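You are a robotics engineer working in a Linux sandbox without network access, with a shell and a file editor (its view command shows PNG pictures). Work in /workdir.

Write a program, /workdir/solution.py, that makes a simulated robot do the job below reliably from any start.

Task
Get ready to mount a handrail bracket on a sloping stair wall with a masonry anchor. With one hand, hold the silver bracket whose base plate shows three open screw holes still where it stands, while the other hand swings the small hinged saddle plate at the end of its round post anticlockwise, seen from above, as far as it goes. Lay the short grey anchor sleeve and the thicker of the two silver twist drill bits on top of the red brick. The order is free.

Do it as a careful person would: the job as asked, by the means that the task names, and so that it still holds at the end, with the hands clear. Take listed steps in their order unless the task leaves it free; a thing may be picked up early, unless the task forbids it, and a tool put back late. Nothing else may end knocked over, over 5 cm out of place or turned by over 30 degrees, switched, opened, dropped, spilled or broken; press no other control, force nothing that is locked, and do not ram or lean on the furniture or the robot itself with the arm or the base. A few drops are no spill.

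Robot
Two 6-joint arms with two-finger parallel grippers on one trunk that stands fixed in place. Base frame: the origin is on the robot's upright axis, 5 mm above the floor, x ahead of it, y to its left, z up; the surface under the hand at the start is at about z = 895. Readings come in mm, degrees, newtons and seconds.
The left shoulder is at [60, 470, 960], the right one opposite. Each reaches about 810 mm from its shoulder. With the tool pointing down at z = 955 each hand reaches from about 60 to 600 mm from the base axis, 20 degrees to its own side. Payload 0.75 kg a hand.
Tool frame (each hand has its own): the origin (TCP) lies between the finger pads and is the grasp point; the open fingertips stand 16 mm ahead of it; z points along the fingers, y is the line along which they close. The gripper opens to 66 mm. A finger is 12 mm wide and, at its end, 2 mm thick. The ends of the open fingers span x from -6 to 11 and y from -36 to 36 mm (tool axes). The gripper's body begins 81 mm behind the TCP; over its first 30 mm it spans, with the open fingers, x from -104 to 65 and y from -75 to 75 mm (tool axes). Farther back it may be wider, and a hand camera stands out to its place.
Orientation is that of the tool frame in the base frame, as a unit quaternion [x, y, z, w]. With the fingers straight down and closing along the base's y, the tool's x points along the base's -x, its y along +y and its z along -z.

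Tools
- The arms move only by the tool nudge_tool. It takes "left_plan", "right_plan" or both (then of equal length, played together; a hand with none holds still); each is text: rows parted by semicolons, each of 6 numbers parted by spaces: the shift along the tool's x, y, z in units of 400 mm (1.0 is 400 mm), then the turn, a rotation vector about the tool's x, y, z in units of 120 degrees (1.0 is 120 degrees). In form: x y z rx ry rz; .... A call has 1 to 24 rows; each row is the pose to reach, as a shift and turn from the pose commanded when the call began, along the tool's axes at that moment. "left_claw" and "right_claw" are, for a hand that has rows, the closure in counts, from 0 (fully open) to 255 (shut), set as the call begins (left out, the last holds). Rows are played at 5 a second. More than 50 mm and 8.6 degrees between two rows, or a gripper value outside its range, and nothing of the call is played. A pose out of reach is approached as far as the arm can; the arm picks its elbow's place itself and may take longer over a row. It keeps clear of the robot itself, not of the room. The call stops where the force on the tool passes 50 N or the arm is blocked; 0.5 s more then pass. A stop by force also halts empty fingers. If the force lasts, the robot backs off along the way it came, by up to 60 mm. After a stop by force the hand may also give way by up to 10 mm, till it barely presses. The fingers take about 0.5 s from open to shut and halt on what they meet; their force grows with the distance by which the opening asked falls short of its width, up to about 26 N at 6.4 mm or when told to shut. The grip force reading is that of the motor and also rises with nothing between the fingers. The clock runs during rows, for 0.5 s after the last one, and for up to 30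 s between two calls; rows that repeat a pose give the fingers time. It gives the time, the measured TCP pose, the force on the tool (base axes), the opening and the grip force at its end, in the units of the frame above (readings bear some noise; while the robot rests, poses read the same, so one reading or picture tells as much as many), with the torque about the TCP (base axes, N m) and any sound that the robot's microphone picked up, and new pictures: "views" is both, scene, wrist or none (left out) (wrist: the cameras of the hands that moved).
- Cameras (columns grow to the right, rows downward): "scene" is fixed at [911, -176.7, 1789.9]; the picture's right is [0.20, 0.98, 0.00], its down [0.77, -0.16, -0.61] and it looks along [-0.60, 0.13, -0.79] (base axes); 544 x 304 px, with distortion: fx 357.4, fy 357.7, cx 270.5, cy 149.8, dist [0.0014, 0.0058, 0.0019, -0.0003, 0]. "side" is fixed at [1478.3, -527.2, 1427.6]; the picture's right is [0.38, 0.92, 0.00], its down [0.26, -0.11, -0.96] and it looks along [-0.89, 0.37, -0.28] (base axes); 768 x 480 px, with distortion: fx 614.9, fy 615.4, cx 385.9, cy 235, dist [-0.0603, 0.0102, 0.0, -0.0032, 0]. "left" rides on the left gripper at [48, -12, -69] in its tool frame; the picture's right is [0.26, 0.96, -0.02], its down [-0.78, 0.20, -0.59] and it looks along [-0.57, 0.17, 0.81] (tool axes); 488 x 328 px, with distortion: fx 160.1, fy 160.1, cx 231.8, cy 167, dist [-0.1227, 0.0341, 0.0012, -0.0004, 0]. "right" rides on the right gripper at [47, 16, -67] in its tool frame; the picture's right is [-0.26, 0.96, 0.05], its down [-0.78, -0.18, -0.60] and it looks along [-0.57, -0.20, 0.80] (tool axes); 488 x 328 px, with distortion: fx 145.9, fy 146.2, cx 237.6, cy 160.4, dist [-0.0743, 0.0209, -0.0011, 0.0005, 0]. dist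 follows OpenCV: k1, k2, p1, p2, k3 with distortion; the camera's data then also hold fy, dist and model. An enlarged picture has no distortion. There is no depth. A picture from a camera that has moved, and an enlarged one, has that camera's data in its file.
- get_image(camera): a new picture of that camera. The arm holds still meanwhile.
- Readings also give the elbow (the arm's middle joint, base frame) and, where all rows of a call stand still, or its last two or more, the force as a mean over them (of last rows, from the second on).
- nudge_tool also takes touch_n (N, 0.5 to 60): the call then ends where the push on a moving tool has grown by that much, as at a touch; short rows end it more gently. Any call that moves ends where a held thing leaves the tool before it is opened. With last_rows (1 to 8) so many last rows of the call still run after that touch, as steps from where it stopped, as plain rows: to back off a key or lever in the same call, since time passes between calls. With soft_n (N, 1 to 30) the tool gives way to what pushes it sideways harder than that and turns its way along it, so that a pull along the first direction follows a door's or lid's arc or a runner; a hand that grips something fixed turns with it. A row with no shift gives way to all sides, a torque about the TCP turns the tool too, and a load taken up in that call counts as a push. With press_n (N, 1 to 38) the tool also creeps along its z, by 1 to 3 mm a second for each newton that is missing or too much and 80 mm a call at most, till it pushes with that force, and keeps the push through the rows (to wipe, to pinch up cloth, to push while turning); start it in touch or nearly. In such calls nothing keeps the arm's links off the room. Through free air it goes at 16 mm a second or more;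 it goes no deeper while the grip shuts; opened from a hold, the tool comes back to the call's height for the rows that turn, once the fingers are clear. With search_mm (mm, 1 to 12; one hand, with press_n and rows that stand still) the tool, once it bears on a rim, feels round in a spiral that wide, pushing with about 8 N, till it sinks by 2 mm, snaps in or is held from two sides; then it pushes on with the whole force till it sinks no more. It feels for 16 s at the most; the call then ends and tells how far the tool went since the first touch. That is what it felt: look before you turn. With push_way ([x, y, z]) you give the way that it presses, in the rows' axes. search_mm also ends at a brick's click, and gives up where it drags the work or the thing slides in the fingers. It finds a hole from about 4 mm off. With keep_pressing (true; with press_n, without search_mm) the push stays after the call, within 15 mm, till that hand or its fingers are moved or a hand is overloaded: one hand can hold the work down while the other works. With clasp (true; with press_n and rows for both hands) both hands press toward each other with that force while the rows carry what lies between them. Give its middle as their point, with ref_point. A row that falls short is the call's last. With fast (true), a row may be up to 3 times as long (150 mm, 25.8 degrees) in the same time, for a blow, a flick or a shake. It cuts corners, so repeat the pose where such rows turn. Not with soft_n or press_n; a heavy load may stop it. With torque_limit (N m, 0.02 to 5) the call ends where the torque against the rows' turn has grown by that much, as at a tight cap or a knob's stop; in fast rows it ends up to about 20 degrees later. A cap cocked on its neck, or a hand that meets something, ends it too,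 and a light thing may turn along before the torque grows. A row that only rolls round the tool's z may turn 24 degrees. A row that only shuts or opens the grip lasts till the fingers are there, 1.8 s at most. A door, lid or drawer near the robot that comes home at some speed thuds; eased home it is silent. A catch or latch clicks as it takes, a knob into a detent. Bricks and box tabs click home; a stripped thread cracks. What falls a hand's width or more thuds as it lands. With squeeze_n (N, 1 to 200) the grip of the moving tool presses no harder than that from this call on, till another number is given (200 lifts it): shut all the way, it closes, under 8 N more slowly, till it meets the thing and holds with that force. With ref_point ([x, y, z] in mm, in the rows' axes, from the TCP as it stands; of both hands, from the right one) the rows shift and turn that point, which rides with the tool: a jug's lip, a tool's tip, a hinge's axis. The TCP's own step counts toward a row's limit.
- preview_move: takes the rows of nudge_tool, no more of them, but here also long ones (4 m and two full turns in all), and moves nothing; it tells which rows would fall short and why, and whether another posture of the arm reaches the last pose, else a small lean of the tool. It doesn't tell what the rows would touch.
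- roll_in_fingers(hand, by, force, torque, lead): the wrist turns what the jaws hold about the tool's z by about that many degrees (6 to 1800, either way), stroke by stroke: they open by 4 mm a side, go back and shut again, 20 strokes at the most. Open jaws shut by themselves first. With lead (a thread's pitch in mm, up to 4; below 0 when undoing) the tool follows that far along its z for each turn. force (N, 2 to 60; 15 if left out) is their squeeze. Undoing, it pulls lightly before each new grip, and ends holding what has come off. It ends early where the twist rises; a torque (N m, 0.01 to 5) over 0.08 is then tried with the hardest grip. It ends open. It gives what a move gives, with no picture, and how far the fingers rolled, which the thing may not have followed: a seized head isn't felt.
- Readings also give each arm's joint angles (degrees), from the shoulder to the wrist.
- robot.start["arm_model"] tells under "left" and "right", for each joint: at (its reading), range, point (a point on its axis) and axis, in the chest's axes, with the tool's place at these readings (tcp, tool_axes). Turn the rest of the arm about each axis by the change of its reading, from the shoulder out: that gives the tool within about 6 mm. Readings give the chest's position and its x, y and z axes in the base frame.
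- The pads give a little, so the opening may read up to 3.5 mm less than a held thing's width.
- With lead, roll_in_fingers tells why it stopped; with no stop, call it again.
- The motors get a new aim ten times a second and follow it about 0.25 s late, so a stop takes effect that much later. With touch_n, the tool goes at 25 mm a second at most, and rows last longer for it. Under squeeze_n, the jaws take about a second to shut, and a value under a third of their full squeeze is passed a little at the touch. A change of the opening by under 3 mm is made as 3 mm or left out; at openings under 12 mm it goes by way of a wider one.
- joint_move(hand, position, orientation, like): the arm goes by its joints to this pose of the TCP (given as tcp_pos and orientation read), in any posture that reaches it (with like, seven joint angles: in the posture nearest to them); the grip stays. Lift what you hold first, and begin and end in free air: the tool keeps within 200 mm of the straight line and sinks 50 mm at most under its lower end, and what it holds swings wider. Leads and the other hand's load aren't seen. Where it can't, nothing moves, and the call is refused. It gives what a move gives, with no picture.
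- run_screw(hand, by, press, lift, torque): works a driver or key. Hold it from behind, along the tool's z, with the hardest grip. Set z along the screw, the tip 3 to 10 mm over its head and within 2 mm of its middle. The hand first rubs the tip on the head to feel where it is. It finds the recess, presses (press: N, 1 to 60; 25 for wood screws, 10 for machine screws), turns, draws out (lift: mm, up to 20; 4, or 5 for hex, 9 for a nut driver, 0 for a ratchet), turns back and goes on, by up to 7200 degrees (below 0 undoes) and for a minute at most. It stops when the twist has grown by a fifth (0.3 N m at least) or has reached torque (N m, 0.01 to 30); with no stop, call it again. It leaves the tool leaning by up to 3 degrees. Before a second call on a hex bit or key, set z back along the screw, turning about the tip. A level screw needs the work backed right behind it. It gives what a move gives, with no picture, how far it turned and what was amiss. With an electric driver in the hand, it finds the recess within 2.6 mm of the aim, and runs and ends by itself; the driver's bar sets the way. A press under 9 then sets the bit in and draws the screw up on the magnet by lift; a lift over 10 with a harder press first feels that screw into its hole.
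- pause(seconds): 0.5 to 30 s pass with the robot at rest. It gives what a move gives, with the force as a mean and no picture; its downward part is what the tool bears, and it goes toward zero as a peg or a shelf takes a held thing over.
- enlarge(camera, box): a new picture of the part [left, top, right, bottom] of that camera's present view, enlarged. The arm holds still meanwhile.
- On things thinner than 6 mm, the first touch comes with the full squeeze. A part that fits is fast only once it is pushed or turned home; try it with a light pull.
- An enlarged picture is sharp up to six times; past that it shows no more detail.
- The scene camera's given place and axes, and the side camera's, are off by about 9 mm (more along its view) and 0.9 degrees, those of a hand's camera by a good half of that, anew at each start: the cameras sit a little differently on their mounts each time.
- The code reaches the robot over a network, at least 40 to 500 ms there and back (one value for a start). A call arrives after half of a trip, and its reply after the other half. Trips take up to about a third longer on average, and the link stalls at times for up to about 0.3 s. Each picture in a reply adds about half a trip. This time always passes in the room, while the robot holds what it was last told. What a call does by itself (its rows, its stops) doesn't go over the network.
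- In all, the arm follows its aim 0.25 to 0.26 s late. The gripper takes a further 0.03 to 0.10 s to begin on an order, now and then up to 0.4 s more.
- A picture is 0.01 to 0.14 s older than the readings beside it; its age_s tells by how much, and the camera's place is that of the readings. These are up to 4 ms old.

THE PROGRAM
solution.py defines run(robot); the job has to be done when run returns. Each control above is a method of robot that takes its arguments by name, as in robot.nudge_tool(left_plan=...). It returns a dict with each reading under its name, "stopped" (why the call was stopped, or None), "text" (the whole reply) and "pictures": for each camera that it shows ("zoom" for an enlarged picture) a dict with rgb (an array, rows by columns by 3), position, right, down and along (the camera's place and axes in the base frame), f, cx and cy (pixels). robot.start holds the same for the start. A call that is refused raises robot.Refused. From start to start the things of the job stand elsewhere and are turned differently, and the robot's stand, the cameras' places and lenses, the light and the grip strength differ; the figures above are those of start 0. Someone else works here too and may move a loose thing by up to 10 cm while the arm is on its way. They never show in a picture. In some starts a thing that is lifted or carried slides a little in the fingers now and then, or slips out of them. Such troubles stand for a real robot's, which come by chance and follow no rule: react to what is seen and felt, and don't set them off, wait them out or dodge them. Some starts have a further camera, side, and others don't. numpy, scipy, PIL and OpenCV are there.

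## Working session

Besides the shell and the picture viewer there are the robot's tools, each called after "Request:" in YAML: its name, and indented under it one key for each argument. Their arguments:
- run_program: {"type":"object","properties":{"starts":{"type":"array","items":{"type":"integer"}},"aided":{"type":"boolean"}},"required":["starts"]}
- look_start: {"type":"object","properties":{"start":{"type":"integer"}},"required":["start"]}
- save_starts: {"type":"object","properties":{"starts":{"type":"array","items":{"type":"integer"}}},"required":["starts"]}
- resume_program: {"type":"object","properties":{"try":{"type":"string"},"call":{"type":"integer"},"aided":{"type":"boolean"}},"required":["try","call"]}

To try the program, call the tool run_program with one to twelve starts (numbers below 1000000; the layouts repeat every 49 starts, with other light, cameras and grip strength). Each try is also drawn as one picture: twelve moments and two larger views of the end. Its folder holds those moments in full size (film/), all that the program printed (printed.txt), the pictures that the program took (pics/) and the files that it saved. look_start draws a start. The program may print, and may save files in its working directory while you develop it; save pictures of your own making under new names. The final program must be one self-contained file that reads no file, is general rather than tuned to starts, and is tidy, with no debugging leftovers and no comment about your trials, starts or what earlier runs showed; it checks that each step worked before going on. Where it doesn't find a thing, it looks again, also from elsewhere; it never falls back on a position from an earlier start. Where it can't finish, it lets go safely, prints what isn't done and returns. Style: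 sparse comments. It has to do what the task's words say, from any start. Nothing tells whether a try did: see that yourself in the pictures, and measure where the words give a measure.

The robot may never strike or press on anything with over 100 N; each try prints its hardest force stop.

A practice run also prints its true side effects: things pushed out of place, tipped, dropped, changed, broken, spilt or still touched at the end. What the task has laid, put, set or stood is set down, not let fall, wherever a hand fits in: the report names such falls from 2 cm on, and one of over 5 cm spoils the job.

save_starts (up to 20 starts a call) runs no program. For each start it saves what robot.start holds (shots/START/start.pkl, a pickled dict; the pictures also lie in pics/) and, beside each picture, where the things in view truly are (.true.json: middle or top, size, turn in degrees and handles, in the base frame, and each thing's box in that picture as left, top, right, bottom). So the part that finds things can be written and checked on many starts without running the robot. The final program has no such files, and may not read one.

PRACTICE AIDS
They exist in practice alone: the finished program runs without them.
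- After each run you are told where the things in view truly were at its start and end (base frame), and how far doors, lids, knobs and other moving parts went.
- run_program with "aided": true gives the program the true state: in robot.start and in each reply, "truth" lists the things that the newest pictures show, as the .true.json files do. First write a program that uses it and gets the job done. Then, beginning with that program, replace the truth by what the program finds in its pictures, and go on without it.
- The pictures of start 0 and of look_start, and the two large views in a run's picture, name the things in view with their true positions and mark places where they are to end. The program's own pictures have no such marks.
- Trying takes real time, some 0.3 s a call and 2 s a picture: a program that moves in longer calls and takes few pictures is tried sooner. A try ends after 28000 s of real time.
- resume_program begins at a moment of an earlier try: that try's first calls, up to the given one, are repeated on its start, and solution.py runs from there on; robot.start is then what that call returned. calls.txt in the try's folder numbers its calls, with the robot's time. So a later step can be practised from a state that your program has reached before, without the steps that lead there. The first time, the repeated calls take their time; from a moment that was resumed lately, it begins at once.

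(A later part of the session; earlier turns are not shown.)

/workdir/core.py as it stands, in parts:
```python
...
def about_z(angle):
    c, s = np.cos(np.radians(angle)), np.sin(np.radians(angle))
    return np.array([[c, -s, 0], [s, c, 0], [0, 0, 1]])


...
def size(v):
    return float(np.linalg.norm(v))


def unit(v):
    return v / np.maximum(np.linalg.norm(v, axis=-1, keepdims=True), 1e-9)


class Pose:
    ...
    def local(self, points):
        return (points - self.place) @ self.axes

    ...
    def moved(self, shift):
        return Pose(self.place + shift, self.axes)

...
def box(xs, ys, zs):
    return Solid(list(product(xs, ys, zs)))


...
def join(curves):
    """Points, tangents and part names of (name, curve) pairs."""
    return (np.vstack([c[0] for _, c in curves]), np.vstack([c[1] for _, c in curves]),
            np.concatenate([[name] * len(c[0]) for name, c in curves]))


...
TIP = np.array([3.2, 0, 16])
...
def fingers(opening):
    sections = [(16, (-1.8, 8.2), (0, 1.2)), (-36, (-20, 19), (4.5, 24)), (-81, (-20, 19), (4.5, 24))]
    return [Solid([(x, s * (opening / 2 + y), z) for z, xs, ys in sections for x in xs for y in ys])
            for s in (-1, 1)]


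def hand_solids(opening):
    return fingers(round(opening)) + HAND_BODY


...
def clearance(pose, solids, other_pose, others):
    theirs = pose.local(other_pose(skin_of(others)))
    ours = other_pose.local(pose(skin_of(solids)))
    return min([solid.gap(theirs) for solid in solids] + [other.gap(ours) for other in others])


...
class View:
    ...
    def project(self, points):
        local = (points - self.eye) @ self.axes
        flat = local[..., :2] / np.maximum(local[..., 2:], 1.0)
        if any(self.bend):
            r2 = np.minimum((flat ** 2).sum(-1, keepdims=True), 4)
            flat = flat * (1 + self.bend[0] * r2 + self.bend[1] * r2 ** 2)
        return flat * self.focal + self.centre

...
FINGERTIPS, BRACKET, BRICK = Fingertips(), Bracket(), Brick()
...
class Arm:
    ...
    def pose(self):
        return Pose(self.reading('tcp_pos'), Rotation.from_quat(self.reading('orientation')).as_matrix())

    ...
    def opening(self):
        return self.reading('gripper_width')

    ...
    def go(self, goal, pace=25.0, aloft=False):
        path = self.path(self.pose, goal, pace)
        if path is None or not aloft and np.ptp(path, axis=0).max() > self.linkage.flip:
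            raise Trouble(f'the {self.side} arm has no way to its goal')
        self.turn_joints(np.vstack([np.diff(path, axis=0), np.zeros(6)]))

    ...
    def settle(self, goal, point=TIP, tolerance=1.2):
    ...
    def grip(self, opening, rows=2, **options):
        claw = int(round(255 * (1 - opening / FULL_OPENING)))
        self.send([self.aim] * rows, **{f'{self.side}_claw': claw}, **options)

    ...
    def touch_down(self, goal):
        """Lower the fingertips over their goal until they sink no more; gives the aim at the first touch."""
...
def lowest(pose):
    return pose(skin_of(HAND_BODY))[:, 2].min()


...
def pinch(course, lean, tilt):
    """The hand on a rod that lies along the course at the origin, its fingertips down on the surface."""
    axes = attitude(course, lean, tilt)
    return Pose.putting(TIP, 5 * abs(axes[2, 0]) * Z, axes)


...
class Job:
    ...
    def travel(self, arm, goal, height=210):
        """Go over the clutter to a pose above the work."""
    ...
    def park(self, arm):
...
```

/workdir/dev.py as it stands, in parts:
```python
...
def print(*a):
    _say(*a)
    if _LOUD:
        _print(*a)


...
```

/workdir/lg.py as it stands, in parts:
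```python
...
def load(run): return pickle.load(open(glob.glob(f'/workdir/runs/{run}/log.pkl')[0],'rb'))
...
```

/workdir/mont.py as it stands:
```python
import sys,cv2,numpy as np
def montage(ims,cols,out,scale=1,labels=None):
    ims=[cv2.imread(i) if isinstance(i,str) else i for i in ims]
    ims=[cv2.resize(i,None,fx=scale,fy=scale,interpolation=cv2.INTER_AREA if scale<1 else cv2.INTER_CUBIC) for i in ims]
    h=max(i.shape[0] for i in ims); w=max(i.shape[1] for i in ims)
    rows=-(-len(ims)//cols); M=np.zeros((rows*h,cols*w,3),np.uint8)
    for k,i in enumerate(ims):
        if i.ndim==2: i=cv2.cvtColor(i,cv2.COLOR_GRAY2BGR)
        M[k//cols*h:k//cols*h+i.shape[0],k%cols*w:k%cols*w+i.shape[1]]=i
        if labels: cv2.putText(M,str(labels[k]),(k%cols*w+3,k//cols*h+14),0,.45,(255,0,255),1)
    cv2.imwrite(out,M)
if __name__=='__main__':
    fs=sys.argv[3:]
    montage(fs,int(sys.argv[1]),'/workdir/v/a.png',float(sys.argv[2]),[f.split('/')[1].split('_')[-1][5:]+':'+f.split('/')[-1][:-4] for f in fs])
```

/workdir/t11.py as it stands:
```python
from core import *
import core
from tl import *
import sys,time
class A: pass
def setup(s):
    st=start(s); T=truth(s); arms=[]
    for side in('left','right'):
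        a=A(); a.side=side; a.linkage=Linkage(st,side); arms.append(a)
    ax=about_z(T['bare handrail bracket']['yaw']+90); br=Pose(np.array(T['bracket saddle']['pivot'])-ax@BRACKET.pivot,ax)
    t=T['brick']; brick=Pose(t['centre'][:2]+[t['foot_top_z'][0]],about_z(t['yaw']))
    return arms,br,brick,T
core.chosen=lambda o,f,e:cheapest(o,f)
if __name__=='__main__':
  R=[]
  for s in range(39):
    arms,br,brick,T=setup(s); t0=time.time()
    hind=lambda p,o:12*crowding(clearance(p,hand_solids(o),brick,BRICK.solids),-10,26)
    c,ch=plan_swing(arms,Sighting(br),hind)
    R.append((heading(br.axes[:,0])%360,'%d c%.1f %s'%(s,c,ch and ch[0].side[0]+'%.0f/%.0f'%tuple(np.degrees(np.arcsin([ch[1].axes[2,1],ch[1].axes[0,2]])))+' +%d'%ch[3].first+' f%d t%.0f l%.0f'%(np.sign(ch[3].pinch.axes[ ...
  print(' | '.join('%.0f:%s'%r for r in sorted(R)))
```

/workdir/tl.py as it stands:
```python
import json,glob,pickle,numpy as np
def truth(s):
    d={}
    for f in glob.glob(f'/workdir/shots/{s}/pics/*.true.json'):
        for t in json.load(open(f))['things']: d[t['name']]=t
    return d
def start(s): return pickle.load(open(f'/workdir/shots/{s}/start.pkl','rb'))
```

View /workdir/v/a.png

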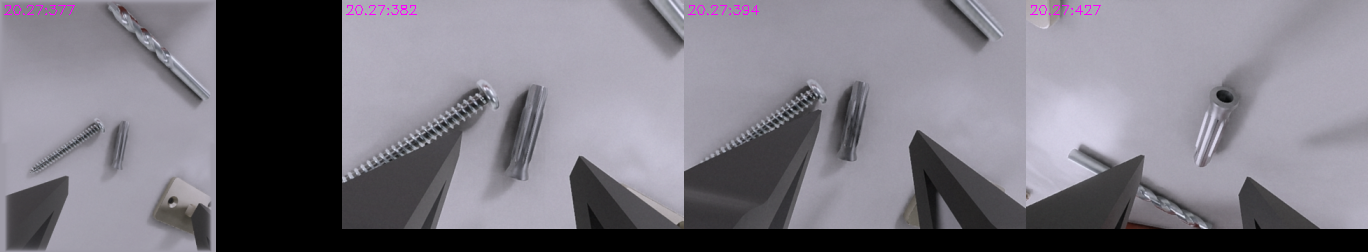

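```bash
cd /workdir && cat > hp.py <<'E'
# hp.py 20.27 left name a b : a thing in the hand's (read) frame
from lg import *
n,s=sys.argv[1].split('.'); L=load('%03d_start%s'%(int(n),s)); side=sys.argv[2]; T={}
I=lambda v:','.join('%d'%round(x) for x in v)
for e in L:
    if e[0]=='call':
        T.update({t['name']:t for t in e[4].get('truth') or []})
        if int(sys.argv[4])<=e[1]<=int(sys.argv[5]) and e[2]!='enlarge':
            r=e[4]; P=Pose(r[side+'_tcp_pos'],Rotation.from_quat(r[side+'_orientation']).as_matrix()); t=[t for k,t in T.items() if sys.argv[3] in k][0]
            who=''.join('%s%d'%(k[0],e[3][k+'_plan'].count(';')+1) for k in('left','right') if k+'_plan' in e[3])
            print(e[1],who,'tip',I(P(TIP)),'w%.0f'%r[side+'_gripper_width'],'lean %.0f tilt %.0f'%tuple(np.degrees(np.arcsin(P.axes[2,:2]))),'low %.0f'%lowest(P),'thing',I(t['centre']),'local',I(P.local(np.array(t['centre']))),'el%.0f'%r[side+'_joint angles'][3])
E
python3 hp.py 20.27 left lead 74 92; echo; python3 hp.py 20.27 left pan-head 413 427; echo;  python3 hp.py 20.27 left lead 455 462
```

```text
74 l4 tip 499,49,909 w42 lean -0 tilt -30 low 954 thing 473,68,896 local 4,34,11 el74
77 l1 tip 499,48,906 w20 lean -0 tilt -30 low 951 thing 474,68,895 local 2,33,10 el74
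78 l3 tip 508,44,897 w20 lean 0 tilt -30 low 942 thing 481,64,903 local 3,26,-6 el71
79 l1 tip 509,44,897 w20 lean -0 tilt -30 low 942 thing 481,63,903 local 4,26,-6 el71
80 l1 tip 509,44,897 w19 lean -0 tilt -30 low 942 thing 481,63,903 local 4,26,-7 el71
81 l1 tip 509,44,896 w19 lean 0 tilt -30 low 942 thing 481,63,903 local 4,26,-7 el71
82 l1 tip 509,44,896 w19 lean -0 tilt -30 low 942 thing 481,63,903 local 4,26,-7 el71
83 l1 tip 509,44,896 w19 lean -0 tilt -30 low 942 thing 481,63,903 local 4,26,-7 el71
84 l1 tip 509,44,896 w19 lean -0 tilt -30 low 942 thing 481,63,903 local 4,26,-7 el71
85 l1 tip 509,43,896 w19 lean -0 tilt -30 low 941 thing 481,63,903 local 4,26,-7 el71
86 l4 tip 504,42,901 w20 lean 0 tilt -29 low 949 thing 476,65,895 local 1,35,4 el69
87 l1 tip 505,41,905 w42 lean 0 tilt -29 low 951 thing 470,67,895 local 3,43,3 el69
88 l1 tip 507,44,902 w42 lean -0 tilt -29 low 948 thing 469,69,895 local 5,43,0 el70
89 l1 tip 507,44,901 w42 lean 0 tilt -29 low 947 thing 467,70,895 local 6,45,-2 el70
90 l1 tip 508,44,901 w42 lean 0 tilt -30 low 947 thing 467,70,895 local 6,45,-2 el70
91 l1 tip 509,45,905 w42 lean -0 tilt -30 low 950 thing 467,70,895 local 8,47,0 el70
92 l1 tip 507,44,905 w42 lean 0 tilt -30 low 951 thing 467,70,895 local 6,46,1 el70

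413 l1 tip 467,74,910 w42 lean -24 tilt -10 low 942 thing 465,114,895 local 22,38,17 el81
415 l1 tip 466,74,909 w22 lean -24 tilt -10 low 941 thing 465,114,895 local 21,38,16 el81
416 l3 tip 472,64,902 w22 lean -24 tilt -10 low 934 thing 468,108,897 local 22,39,5 el78
417 l1 tip 473,62,901 w22 lean -24 tilt -10 low 932 thing 470,106,904 local 18,38,-2 el78
418 l1 tip 471,64,894 w22 lean -23 tilt -10 low 927 thing 471,106,902 local 13,37,-4 el79
419 l1 tip 471,64,894 w21 lean -23 tilt -10 low 927 thing 475,108,895 local 12,41,3 el79
420 l1 tip 471,65,894 w21 lean -23 tilt -10 low 928 thing 475,108,895 local 12,40,3 el78
421 l1 tip 471,65,894 w21 lean -23 tilt -10 low 927 thing 475,108,895 local 12,40,3 el78
422 l1 tip 471,65,894 w22 lean -23 tilt -10 low 927 thing 475,108,895 local 12,40,3 el79
423 l1 tip 471,65,894 w22 lean -23 tilt -10 low 927 thing 475,108,895 local 12,40,3 el79
424 l4 tip 473,73,895 w22 lean -22 tilt -9 low 931 thing 475,108,895 local 13,33,7 el78
425 l1 tip 474,72,897 w42 lean -22 tilt -9 low 932 thing 493,154,895 local 12,82,0 el78
426 l3 tip 474,65,908 w42 lean -24 tilt -10 low 940 thing 493,175,895 local 24,109,-1 el78

455 l1 tip 612,84,962 w8 lean -15 tilt 34 low 983 thing 614,88,960 local 8,1,18 el49
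456 l1 tip 612,84,962 w8 lean -15 tilt 33 low 984 thing 614,88,960 local 8,1,18 el49
457 l1 tip 609,82,962 w8 lean -15 tilt 33 low 985 thing 611,87,961 local 8,1,17 el48
458 l1 tip 609,82,962 w8 lean -15 tilt 33 low 985 thing 611,87,961 local 8,1,17 el48
459 l1 tip 609,82,965 w8 lean -15 tilt 33 low 987 thing 611,87,963 local 8,1,17 el48
460 l2 tip 609,82,965 w17 lean -15 tilt 33 low 988 thing 642,92,960 local 16,26,36 el48
461 l6 tip 593,90,999 w17 lean -15 tilt 33 low 1022 thing 647,93,960 local 20,24,76 el51
462 l5 tip 592,89,1086 w17 lean -18 tilt 37 low 1100 thing 647,93,960 local 51,-32,141 el40
```

```bash
cd /workdir
cat t24.py; cat > t27.py <<'E'
# clearance of fingers at the rods to neighbours, all layouts
from core import *
from tl import *
def rod(t):
    w,_,l=t['size']; return Pose(np.array(t['centre'])-w/2*Z,about_z(t['yaw']+90)),[box((-l/2,l/2),(-w/2,w/2),(0,w*0.8))]
for s in range(39):
    T=truth(s); out=[]
    R={n:rod(T[n]) for n in('lead anchor','thick masonry bit','pointed pan-head screw') if n in T}
    b=T['brick']; B=Pose(b['centre'][:2]+[b['foot_top_z'][0]],about_z(b['yaw']))
    for a,w in(('lead anchor',22),('thick masonry bit',20)):
        h=R[a][0]@pinch(0,0,0)
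        out+=['%3.0f'%clearance(h,fingers(w),*R[o]) for o in R if o!=a]+['b%3.0f'%max(clearance(R[a][0]@pinch(c,0,0),hand_solids(w),B,BRICK.solids) for c in(0,180)),'|']
    print('%2d'%s,*out,end='\n' if s%3==2 else '   ')
E
python3 t27.py
```

```text
# pick and laying plans for the shots
from t11 import *
out=[]
for s in range(39):
    arms,br,brick,T=setup(s); taken=[]; o='%d x%d'%(s,brick.place[0])
    hind=lambda p,o:12*sum(crowding(clearance(p,hand_solids(o),a,b.solids),-10,26) for a,b in((brick,BRICK),(br,BRACKET)))
    for rod,n in((BIT,'thick masonry bit'),(SLEEVE,'lead anchor')):
        t=T[n]; place=Pose(np.array(t['centre'])-4.3*Z,about_z(t['yaw']+90))
        c,ch=plan_pick(arms,rod,place,brick,hind,taken)
        if not ch: o+=' none'; continue
        _,h=plan_laying(ch[0],rod,ch[1],brick,taken); p=h(TIP); taken.append((Pose(p*[1,1,0]+65*Z,about_z(heading(h.axes[:,1])+90)),rod.solids))
        o+=' %s c%.0f l%d t%.0f/%.0f (%.0f,%.0f)'%(ch[0].side[0],c,ch[1],*np.degrees(np.arcsin([ch[2].axes[2,1],h.axes[2,1]])),*p[:2])
    out.append(o)
print('\n'.join(out[int(a)] for a in sys.argv[1:]) or '\n'.join(out))
 0  22  -2 b 37 |   5  21 b 32 |    1  21  -2 b 31 |   4  21 b 30 |    2  22  -2 b 32 |   4  21 b 25 |
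 3  22  -2 b 30 |   4  21 b 13 |    4  22  -2 b 31 |   4  21 b 19 |    5  20  -2 b 32 |   3  20 b 29 |
 6  22 b 31 |   4 b 21 |    7  22  -2 b 32 |   4  21 b 26 |    8  21  -1 b 32 |   4  21 b 27 |
 9  22  -2 b 32 |   4  21 b 16 |   10  22  -1 b 32 |   4  21 b 22 |   11  21  -2 b 32 |   4  20 b 25 |
12  22  -1 b 31 |   4  21 b 21 |   13  21  -2 b 32 |   3  21 b 19 |   14  21  -2 b 35 |   4  21 b 32 |
15  22  -1 b 36 |   4  20 b 32 |   16  22  -2 b 32 |   4  20 b 32 |   17  21  -2 b 31 |   4  21 b  3 |
18  22  -2 b 32 |   4  21 b 31 |   19  22  -2 b 35 |   4  21 b 26 |   20  22  -1 b 38 |   4  22 b 32 |
21  22  -1 b 34 |   4  21 b 32 |   22  21  -1 b 33 |   3  21 b 28 |   23  21  -2 b 32 |   4  21 b 12 |
24  22  -2 b 32 |   4  21 b 10 |   25  21  -2 b 32 |   3  21 b 17 |   26  22  -2 b 32 |   4  21 b 13 |
27  21  -1 b 32 |   3  21 b 26 |   28  22  -1 b 33 |   4  21 b 32 |   29  21  -2 b 37 |   3  21 b 31 |
30  21  -2 b 32 |   3  21 b 23 |   31  21  -2 b 31 |   3  20 b 31 |   32  22  -2 b 32 |   4  21 b 27 |
33  22  -2 b 31 |   4  21 b 12 |   34  21  -2 b 32 |   3  21 b 23 |   35  21  -2 b 32 |   4  21 b 30 |
36  22  -2 b 36 |   4  21 b 32 |   37  21  -2 b 31 |   3  20 b 12 |   38  22  -2 b 31 |   4  21 b 17 |
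```

```bash
cd /workdir && cat > t28.py <<'E'
from core import *
from tl import *
best=[]
for s in range(39):
    T=truth(s)
    things=[(np.array(t['centre'][:2]),max(t['size'])/2) for t in T.values() if 'centre' in t and 'size' in t and max(t['size'])<450]
    for sy in(470,-470):
        for x in(520,560,600):
            for y in range(-500,501,40):
                p=np.array([x,y]); u=unit(np.array([60,sy])-p)
                if not 520<size(np.array([60,sy])-p)<600: continue
                best.append((min(size(p+u*d-c)-r for c,r in things for d in(0,60,120,180)),s,sy,x,y))
print(sorted(best)[-4:])
from lg import *
for r,n in(('020_start9','thick masonry bit'),('020_start9','lead anchor'),('020_start32','thick masonry bit'),('020_start32','lead anchor'),('020_start16','lead anchor')):
    L=load(r); pos=[(e[1],t['centre'],e) for e in L if e[0]=='call' for t in e[4].get('truth') or [] if t['name']==n]
    for a,b,c in zip(pos,pos[1:],pos[3:]):
        if 189 in (b[2][3].get('left_claw'),b[2][3].get('right_claw')) and 950<b[1][2]<1000:
            sd='left' if 'left_claw' in b[2][3] else 'right'; A=Rotation.from_quat(b[2][4][sd+'_orientation']).as_matrix()
            print(r,n,b[0],'tilt %.0f'%np.degrees(np.arcsin(A[2,1])),np.array(c[1])-a[1])
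E
python3 t28.py
```

```text
[(308.06226970214703, 18, 470, 600, 460), (332.1555469910507, 27, 470, 600, 500), (332.3163443911518, 38, 470, 520, 100), (347.92507616511415, 18, 470, 600, 500)]
020_start9 thick masonry bit 127 tilt 45 [ 0.  1. -5.]
020_start9 thick masonry bit 227 tilt 0 [0. 0. 0.]
020_start9 thick masonry bit 312 tilt 0 [0. 0. 0.]
020_start9 thick masonry bit 405 tilt 0 [0. 0. 0.]
020_start9 thick masonry bit 484 tilt 47 [-12.  -2.   0.]
020_start9 lead anchor 484 tilt 47 [-25.   0.  -2.]
020_start32 thick masonry bit 503 tilt -26 [-1. -1. -8.]
020_start32 thick masonry bit 573 tilt -27 [0. 0. 0.]
020_start32 lead anchor 573 tilt -27 [-4. -2. -5.]
020_start16 lead anchor 220 tilt -14 [-3. -1. -3.]
```

```bash
cd /workdir && cat build.sh; cat > x_lean.py <<'E'


def run(robot):
    job = Job(robot)
    arm = job.cell.arms[0]
    spot = np.array([600., 470, 895])
    job.park(arm)
    arm.grip(8)
    for course, leans in ((180, (0, -25, -35, -42, -50)), (0, (0, 25, 35, 42, 50))):
        out = []
        for lean in leans:
            goal = pinch(course + 12 * (course == 0), lean, 0).moved(spot)
            try:
                job.travel(arm, goal.moved(70 * Z), 120)
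                arm.settle(goal.moved(45 * Z), tolerance=3)
                arm.touch_down(goal)
                out.append('%d: z%.0f low%.0f' % (lean, arm.pose(TIP)[2], lowest(arm.pose)))
                arm.go(arm.pose.moved(70 * Z))
            except job.troubles as t:
                out.append('%d: %s' % (lean, t))
        print(course, out)
E
./build.sh x_lean.py; python3 hp.py 20.9 left lead 478 487;  python3 hp.py 20.9 left brick 482 487
```

```text
#!/bin/sh
cd /workdir
cat p1_geo.py p2_see.py p3_arm.py p4_plan.py p5_job.py > core.py
cat core.py "$@" > solution.py
python3 -c "import solution"
478 l1 tip 693,142,978 w8 lean 4 tilt 46 low 987 thing 693,150,976 local 11,-3,17 el38
479 l1 tip 693,142,978 w8 lean 4 tilt 46 low 987 thing 693,150,976 local 11,-3,17 el37
480 l1 tip 693,142,978 w8 lean 4 tilt 46 low 987 thing 693,150,976 local 11,-3,17 el37
481 l1 tip 693,142,978 w8 lean 4 tilt 46 low 987 thing 693,150,976 local 11,-3,17 el37
482 l1 tip 693,142,978 w8 lean 4 tilt 46 low 988 thing 693,150,976 local 11,-3,17 el37
483 l1 tip 693,142,978 w8 lean 4 tilt 46 low 988 thing 693,150,976 local 11,-3,17 el36
484 l2 tip 693,141,981 w15 lean 4 tilt 47 low 989 thing 695,150,974 local 12,-5,21 el37
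485 l5 tip 666,141,981 w16 lean 4 tilt 43 low 996 thing 668,150,974 local 12,-6,21 el44
486 l7 tip 663,137,1094 w17 lean 2 tilt 53 low 1090 thing 668,150,974 local 13,-95,90 el39
487 l20 tip 246,332,1208 w17 lean -2 tilt 0 low 1277 thing 668,150,974 local -435,104,267 el74
482 l1 tip 693,142,978 w8 lean 4 tilt 46 low 988 thing 702,145,937 local 6,-24,51 el37
483 l1 tip 693,142,978 w8 lean 4 tilt 46 low 988 thing 702,145,937 local 6,-24,51 el36
484 l2 tip 693,141,981 w15 lean 4 tilt 47 low 989 thing 700,145,937 local 5,-28,50 el37
485 l5 tip 666,141,981 w16 lean 4 tilt 43 low 996 thing 673,145,937 local 5,-26,52 el44
486 l7 tip 663,137,1094 w17 lean 2 tilt 53 low 1090 thing 673,145,937 local 8,-121,117 el39
487 l20 tip 246,332,1208 w17 lean -2 tilt 0 low 1277 thing 673,145,937 local -441,103,304 el74
```

Request:
run_program:
  starts: [18]
  aided: true

```text
start 18: the program ran to its end; ended at 87 s after 50 calls; force stops 9, the hardest at 56 N; side effects: block is still touched; picture: runs/021_start18/film.png
truly, at the start (base frame, mm): bare handrail bracket middle [375.0, -18.0, 927.0], turned 137.0 degrees; bracket saddle middle [330.0, -67.0, 956.0], turned to 0.0 degrees (shut -40.0, open 40.0); lead anchor middle [479.0, 61.0, 895.0], turned -113.0 degrees; brick middle [636.0, 46.0, 923.0], turned 97.0 degrees; thick masonry bit middle [509.0, 36.0, 894.0], turned -29.0 degrees; pointed pan-head screw middle [471.0, 107.0, 895.0], turned 28.0 degrees; machine screw middle [556.0, -143.0, 894.0], turned 67.0 degrees; machine screw middle [563.0, -119.0, 894.0], turned 86.0 degrees; concrete screw middle [561.0, -246.0, 895.0], turned -68.0 degrees; concrete screw middle [562.0, -254.0, 895.0], turned -64.0 degrees; concrete screw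 middle [561.0, -264.0, 895.0], turned -60.0 degrees
truly, at the end (base frame, mm): bare handrail bracket middle [375.0, -18.0, 927.0], turned 137.0 degrees; bracket saddle middle [330.0, -67.0, 956.0], turned to 0.0 degrees (shut -40.0, open 40.0); lead anchor middle [479.0, 61.0, 895.0], turned -113.0 degrees; brick middle [636.0, 46.0, 923.0], turned 97.0 degrees; thick masonry bit middle [509.0, 36.0, 894.0], turned -29.0 degrees; concrete block middle [662.0, 532.0, 935.0], turned 100.0 degrees; hole brush middle [467.0, 537.0, 898.0], turned -174.0 degrees; cross-head screwdriver middle [706.0, 250.0, 904.0], turned -176.0 degrees; blow-out pump middle [359.0, 506.0, 911.0], turned -175.0 degrees; pump plunger middle [339.0, 723.0, 911.0], slid to -0.0 (shut 0.0, open 90.0); machine screw middle [556.0, -143.0, 894.0], turned 67.0 degrees; pointed pan-head screw middle [471.0, 107.0, 895.0], turned 28.0 degrees; machine screw middle [563.0, -119.0, 894.0], turned 86.0 degrees; concrete screw middle [561.0, -246.0, 895.0], turned -68.0 degrees; concrete screw middle [562.0, -254.0, 895.0], turned -64.0 degrees; concrete screw middle [561.0, -264.0, 895.0], turned -60.0 degrees
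truly, parts that move: bracket saddle turns from -40 (shut) to 40 (open) degrees: 0 at the start, 0 to 0 on the way, 0 at the end; pump plunger slides from 0 (shut) to 90 (open) mm: -0 at the start, -0 to -0 on the way, -0 at the end
180 ['0: a move fell short: stopped in row 5 (left hand): the force on the tool passed its limit at 50 N (the readings are from after the stop); the commanded pose is now the measured one', '-25: a move fell short: stopped in row 3 (left hand): the force on the tool passed its limit at 56 N (the readings are from after the stop); the commanded pose is now the measured one', '-35: a move fell short: stopped in row 5 (left hand): the force on the tool passed its limit at 53 N (the readings are from after the stop); the commanded pose is now the measured one', '-42: a move fell short: stopped in row 5 (left hand): the force on the tool passed its limit at 55 N (the readings are from after the stop); the commanded pose is now the measured one', '-50: a move fell short: stopped in row 5 (left hand): the force on the tool passed its limit at 50 N (the readings are from after the stop); the commanded pose is now the measured one']
0 ['0: a move fell short: stopped in row 5 (left hand): the force on the tool passed its limit at 50 N (the readings are from after the stop); the commanded pose is now the measured one', '25: a move fell short: stopped in row 4 (left hand): the force on the tool passed its limit at 54 N (the readings are from after the stop); the commanded pose is now the measured one', '35: a move fell short: stopped in row 5 (left hand): the force on the tool passed its limit at 54 N (the readings are from after the stop); the commanded pose is now the measured one', '42: a move fell short: stopped in row 5 (left hand): the force on the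 tool passed its limit at 50 N (the readings are from after the stop); the commanded pose is now the measured one', '50: a move fell short: stopped in row 5 (left hand): the arm was blocked (hand on something outside); the commanded pose is now the measured one']
```

```bash
cd /workdir; cp shots/38/pics/*scene.png v/a.png
```

```text
(no output)
```

View /workdir/v/a.png

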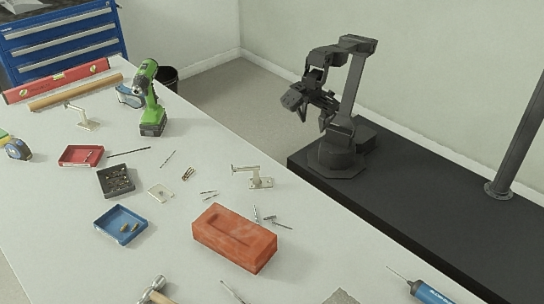

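```bash
cd /workdir && python3 - <<'E'
from core import *
from tl import *
p=start(27)['pictures']; ims=[]
for k in('scene','right'):
    v=View(p[k]); im=np.ascontiguousarray(p[k]['rgb'][...,::-1])
    for q in((480,-170,890),(420,-212,890),(360,-255,890)): cv2.circle(im,tuple(int(x) for x in v.project(np.array(q,float))),4,(0,255,0),-1)
    ims.append(im[:304])
cv2.imwrite('v/a.png',np.hstack(ims))
E
```

```text
(no output)
```

View /workdir/v/a.png

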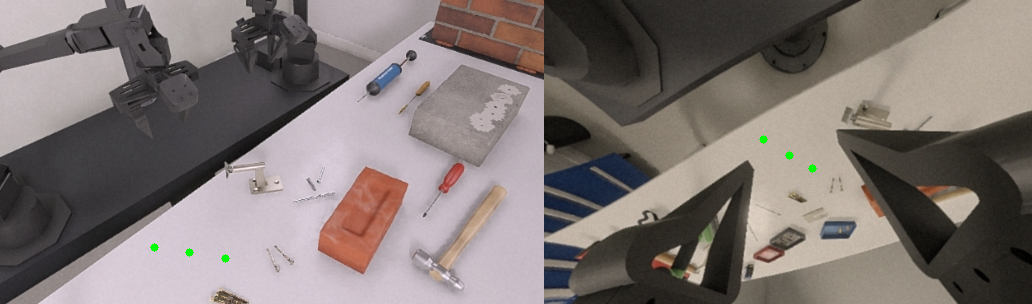

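```bash
cd /workdir && cat > x_lean.py <<'E'


def run(robot):
    job = Job(robot)
    arm = job.cell.arms[1]
    spot = np.array([480., -170, 892])
    job.park(arm)
    arm.grip(8)
    for course, leans in ((215, (0, -25, -35, -42, -50, -56)), (50, (0, 25, 35, 42, 50, 56))):
        out = []
        for lean in leans:
            goal = pinch(course, lean, 0).moved(spot)
            try:
                job.travel(arm, goal.moved(70 * Z), 150)
                arm.settle(goal.moved(45 * Z), tolerance=3)
                arm.touch_down(goal)
                out.append('%d: z%.0f low%.0f' % (np.degrees(np.arcsin(arm.pose.axes[2, 0])), arm.pose(TIP)[2], lowest(arm.pose)))
                arm.go(arm.pose.moved(70 * Z))
            except job.troubles as t:
                out.append('%d: %s' % (lean, str(t)[:30]))
        print(course, out)
E
./build.sh x_lean.py
```

```text
(no output)
```

Request:
run_program:
  starts: [27]
  aided: true

```text
start 27: the program ran to its end; ended at 385 s after 301 calls; force stops 0; side effects: none; picture: runs/022_start27/film.png
truly, at the start (base frame, mm): bare handrail bracket middle [387.0, -21.0, 927.0], turned 146.0 degrees; bracket saddle middle [350.0, -76.0, 956.0], turned to -0.0 degrees (shut -40.0, open 40.0); lead anchor middle [473.0, 68.0, 895.0], turned -113.0 degrees; brick middle [624.0, 61.0, 923.0], turned 103.0 degrees; thick masonry bit middle [503.0, 44.0, 894.0], turned -28.0 degrees; pointed pan-head screw middle [465.0, 114.0, 895.0], turned 29.0 degrees; machine screw middle [554.0, -134.0, 894.0], turned 68.0 degrees; concrete screw middle [560.0, -237.0, 895.0], turned -67.0 degrees; machine screw middle [560.0, -110.0, 894.0], turned 87.0 degrees; concrete screw middle [562.0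, -246.0, 895.0], turned -63.0 degrees; concrete screw middle [561.0, -255.0, 895.0], turned -59.0 degrees; thin masonry bit middle [571.0, -357.0, 893.0], turned -59.0 degrees; bracket cover plate middle [670.0, -222.0, 894.0], turned 10.0 degrees; hammer drill middle [512.0, -566.0, 1031.0], turned 56.0 degrees
truly, at the end (base frame, mm): bare handrail bracket middle [387.0, -21.0, 927.0], turned 146.0 degrees; bracket saddle middle [350.0, -76.0, 956.0], turned to -0.0 degrees (shut -40.0, open 40.0); lead anchor middle [473.0, 68.0, 895.0], turned -113.0 degrees; brick middle [624.0, 61.0, 923.0], turned 103.0 degrees; thick masonry bit middle [503.0, 44.0, 894.0], turned -28.0 degrees; machine screw middle [554.0, -134.0, 894.0], turned 68.0 degrees; concrete screw middle [560.0, -237.0, 895.0], turned -67.0 degrees; concrete screw middle [562.0, -246.0, 895.0], turned -63.0 degrees; concrete screw middle [561.0, -255.0, 895.0], turned -59.0 degrees; machine screw middle [560.0, -110.0, 894.0], turned 87.0 degrees; thin masonry bit middle [571.0, -357.0, 893.0], turned -59.0 degrees; bracket cover plate middle [670.0, -222.0, 894.0], turned 10.0 degrees; pointed pan-head screw middle [465.0, 114.0, 895.0], turned 29.0 degrees; concrete screw middle [738.0, -332.0, 899.0], turned 115.0 degrees; parts tray middle [790.0, -168.0, 901.0], turned 63.0 degrees; brass anchor middle [798.0, -156.0, 899.0], turned -103.0 degrees
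truly, parts that move: bracket saddle turns from -40 (shut) to 40 (open) degrees: -0 at the start, -0 to -0 on the way, -0 at the end
215 ['0: z889 low960', '-25: z891 low927', '-35: z891 low911', '-42: z892 low901', '-50: z892 low887', '-50: the right arm has no way to it', '-56: the right arm has no way to it']
50 ['0: z889 low960', '25: z890 low927', '35: z891 low902', '41: z891 low887', '49: z898 low874', '55: z916 low875']
```

```bash
cd /workdir && cat ed.py t11.py | head -50; python3 t11.py > /tmp/t11_old.txt 2>&1; tail -3 /tmp/t11_old.txt
```

```text
def sub(f,*pairs):
    p=open(f).read()
    for a,b in pairs:
        assert p.count(a)>=1,(f,a)
        p=p.replace(a,b)
    open(f,'w').write(p)
def span(f,a,b,new):
    p=open(f).read(); i=p.index(a); j=p.index(b,i+1)
    open(f,'w').write(p[:i]+new+p[j:])
from core import *
import core
from tl import *
import sys,time
class A: pass
def setup(s):
    st=start(s); T=truth(s); arms=[]
    for side in('left','right'):
        a=A(); a.side=side; a.linkage=Linkage(st,side); arms.append(a)
    ax=about_z(T['bare handrail bracket']['yaw']+90); br=Pose(np.array(T['bracket saddle']['pivot'])-ax@BRACKET.pivot,ax)
    t=T['brick']; brick=Pose(t['centre'][:2]+[t['foot_top_z'][0]],about_z(t['yaw']))
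    return arms,br,brick,T
core.chosen=lambda o,f,e:cheapest(o,f)
if __name__=='__main__':
  R=[]
  for s in range(39):
    arms,br,brick,T=setup(s); t0=time.time()
    hind=lambda p,o:12*crowding(clearance(p,hand_solids(o),brick,BRICK.solids),-10,26)
    c,ch=plan_swing(arms,Sighting(br),hind)
    R.append((heading(br.axes[:,0])%360,'%d c%.1f %s'%(s,c,ch and ch[0].side[0]+'%.0f/%.0f'%tuple(np.degrees(np.arcsin([ch[1].axes[2,1],ch[1].axes[0,2]])))+' +%d'%ch[3].first+' f%d t%.0f l%.0f'%(np.sign(ch[3].pinch.axes[1,0]),np.degrees(np.arcsin(abs(ch[3].pinch.axes[2,1]))),np.degrees(np.arcsin(ch[3].pinch.axes[1,2]))*np.sign(ch[3].pinch.axes[1,0]))+(' %.0fs'%(time.time()-t0))*(time.time()-t0>1))))
  print(' | '.join('%.0f:%s'%r for r in sorted(R)))
202:23 c2.2 l-18/48 +0 f-1 t34 l5 1s | 206:16 c2.7 l-54/24 +0 f-1 t28 l25 1s | 209:19 c1.9 l-24/36 +0 f1 t34 l5 1s | 210:9 c2.9 l-30/36 +24 f1 t34 l5 | 222:32 c1.9 l-36/36 +0 f1 t34 l15 | 227:18 c1.8 l-12/48 +12 f1 t28 l45 1s | 228:21 c1.1 l0/48 +12 f1 t28 l35 | 230:30 c1.6 l0/48 +0 f-1 t34 l-5 | 231:5 c1.1 l0/48 +0 f1 t28 l35 | 236:27 c1.8 l-6/48 +0 f-1 t28 l-15 | 238:7 c1.1 l0/48 +12 f1 t28 l35 | 243:20 c1.1 l0/48 +12 f1 t28 l35 | 243:37 c1.6 l0/48 +24 f1 t28 l35 | 250:2 c1.2 l0/48 +0 f-1 t28 l-15 | 260:31 c1.4 l0/48 +0 f-1 t28 l-15 | 260:6 c1.9 l-6/48 +0 f-1 t28 l-15 | 262:0 c1.2 l0/48 +0 f-1 t28 l-15 | 265:13 c1.5 l0/48 +0 f-1 t28 l-25 | 267:12 c1.5 l0/48 +0 f-1 t28 l-25 | 267:25 c1.2 l0/48 +0 f-1 t28 l-15 | 273:26 c1.5 l0/48 +0 f-1 t28 l-25 | 273:8 c1.2 l0/48 +0 f-1 t28 l-15 | 274:10 c1.2 l0/48 +0 f-1 t28 l-15 | 275:17 c1.9 l0/48 +0 f-1 t28 l-35 | 276:14 c1.5 l0/48 +0 f-1 t28 l-25 | 276:22 c1.5 l0/48 +0 f-1 t28 l-25 | 281:15 c1.4 l0/48 +0 f-1 t28 l-15 | 282:28 c1.5 l6/48 +0 f-1 t28 l-25 | 285:4 c1.5 l6/48 +0 f-1 t28 l-25 | 295:29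 c2.1 l12/36 +12 f-1 t28 l-35 | 301:3 c2.1 l6/36 +24 f1 t28 l45 | 306:1 c2.3 l36/36 +12 f1 t34 l45 | 311:36 c9.2 r-66/0 +24 f-1 t28 l55 | 318:34 c6.2 r-60/12 +24 f-1 t22 l45 | 322:33 c5.1 r-54/24 +24 f-1 t28 l45 | 324:38 cinf None | 326:35 c4.3 r-54/24 +24 f-1 t28 l45 | 333:11 c4.9 r-60/12 +24 f-1 t28 l35 | 333:24 c4.6 r-54/24 +24 f-1 t28 l45
```

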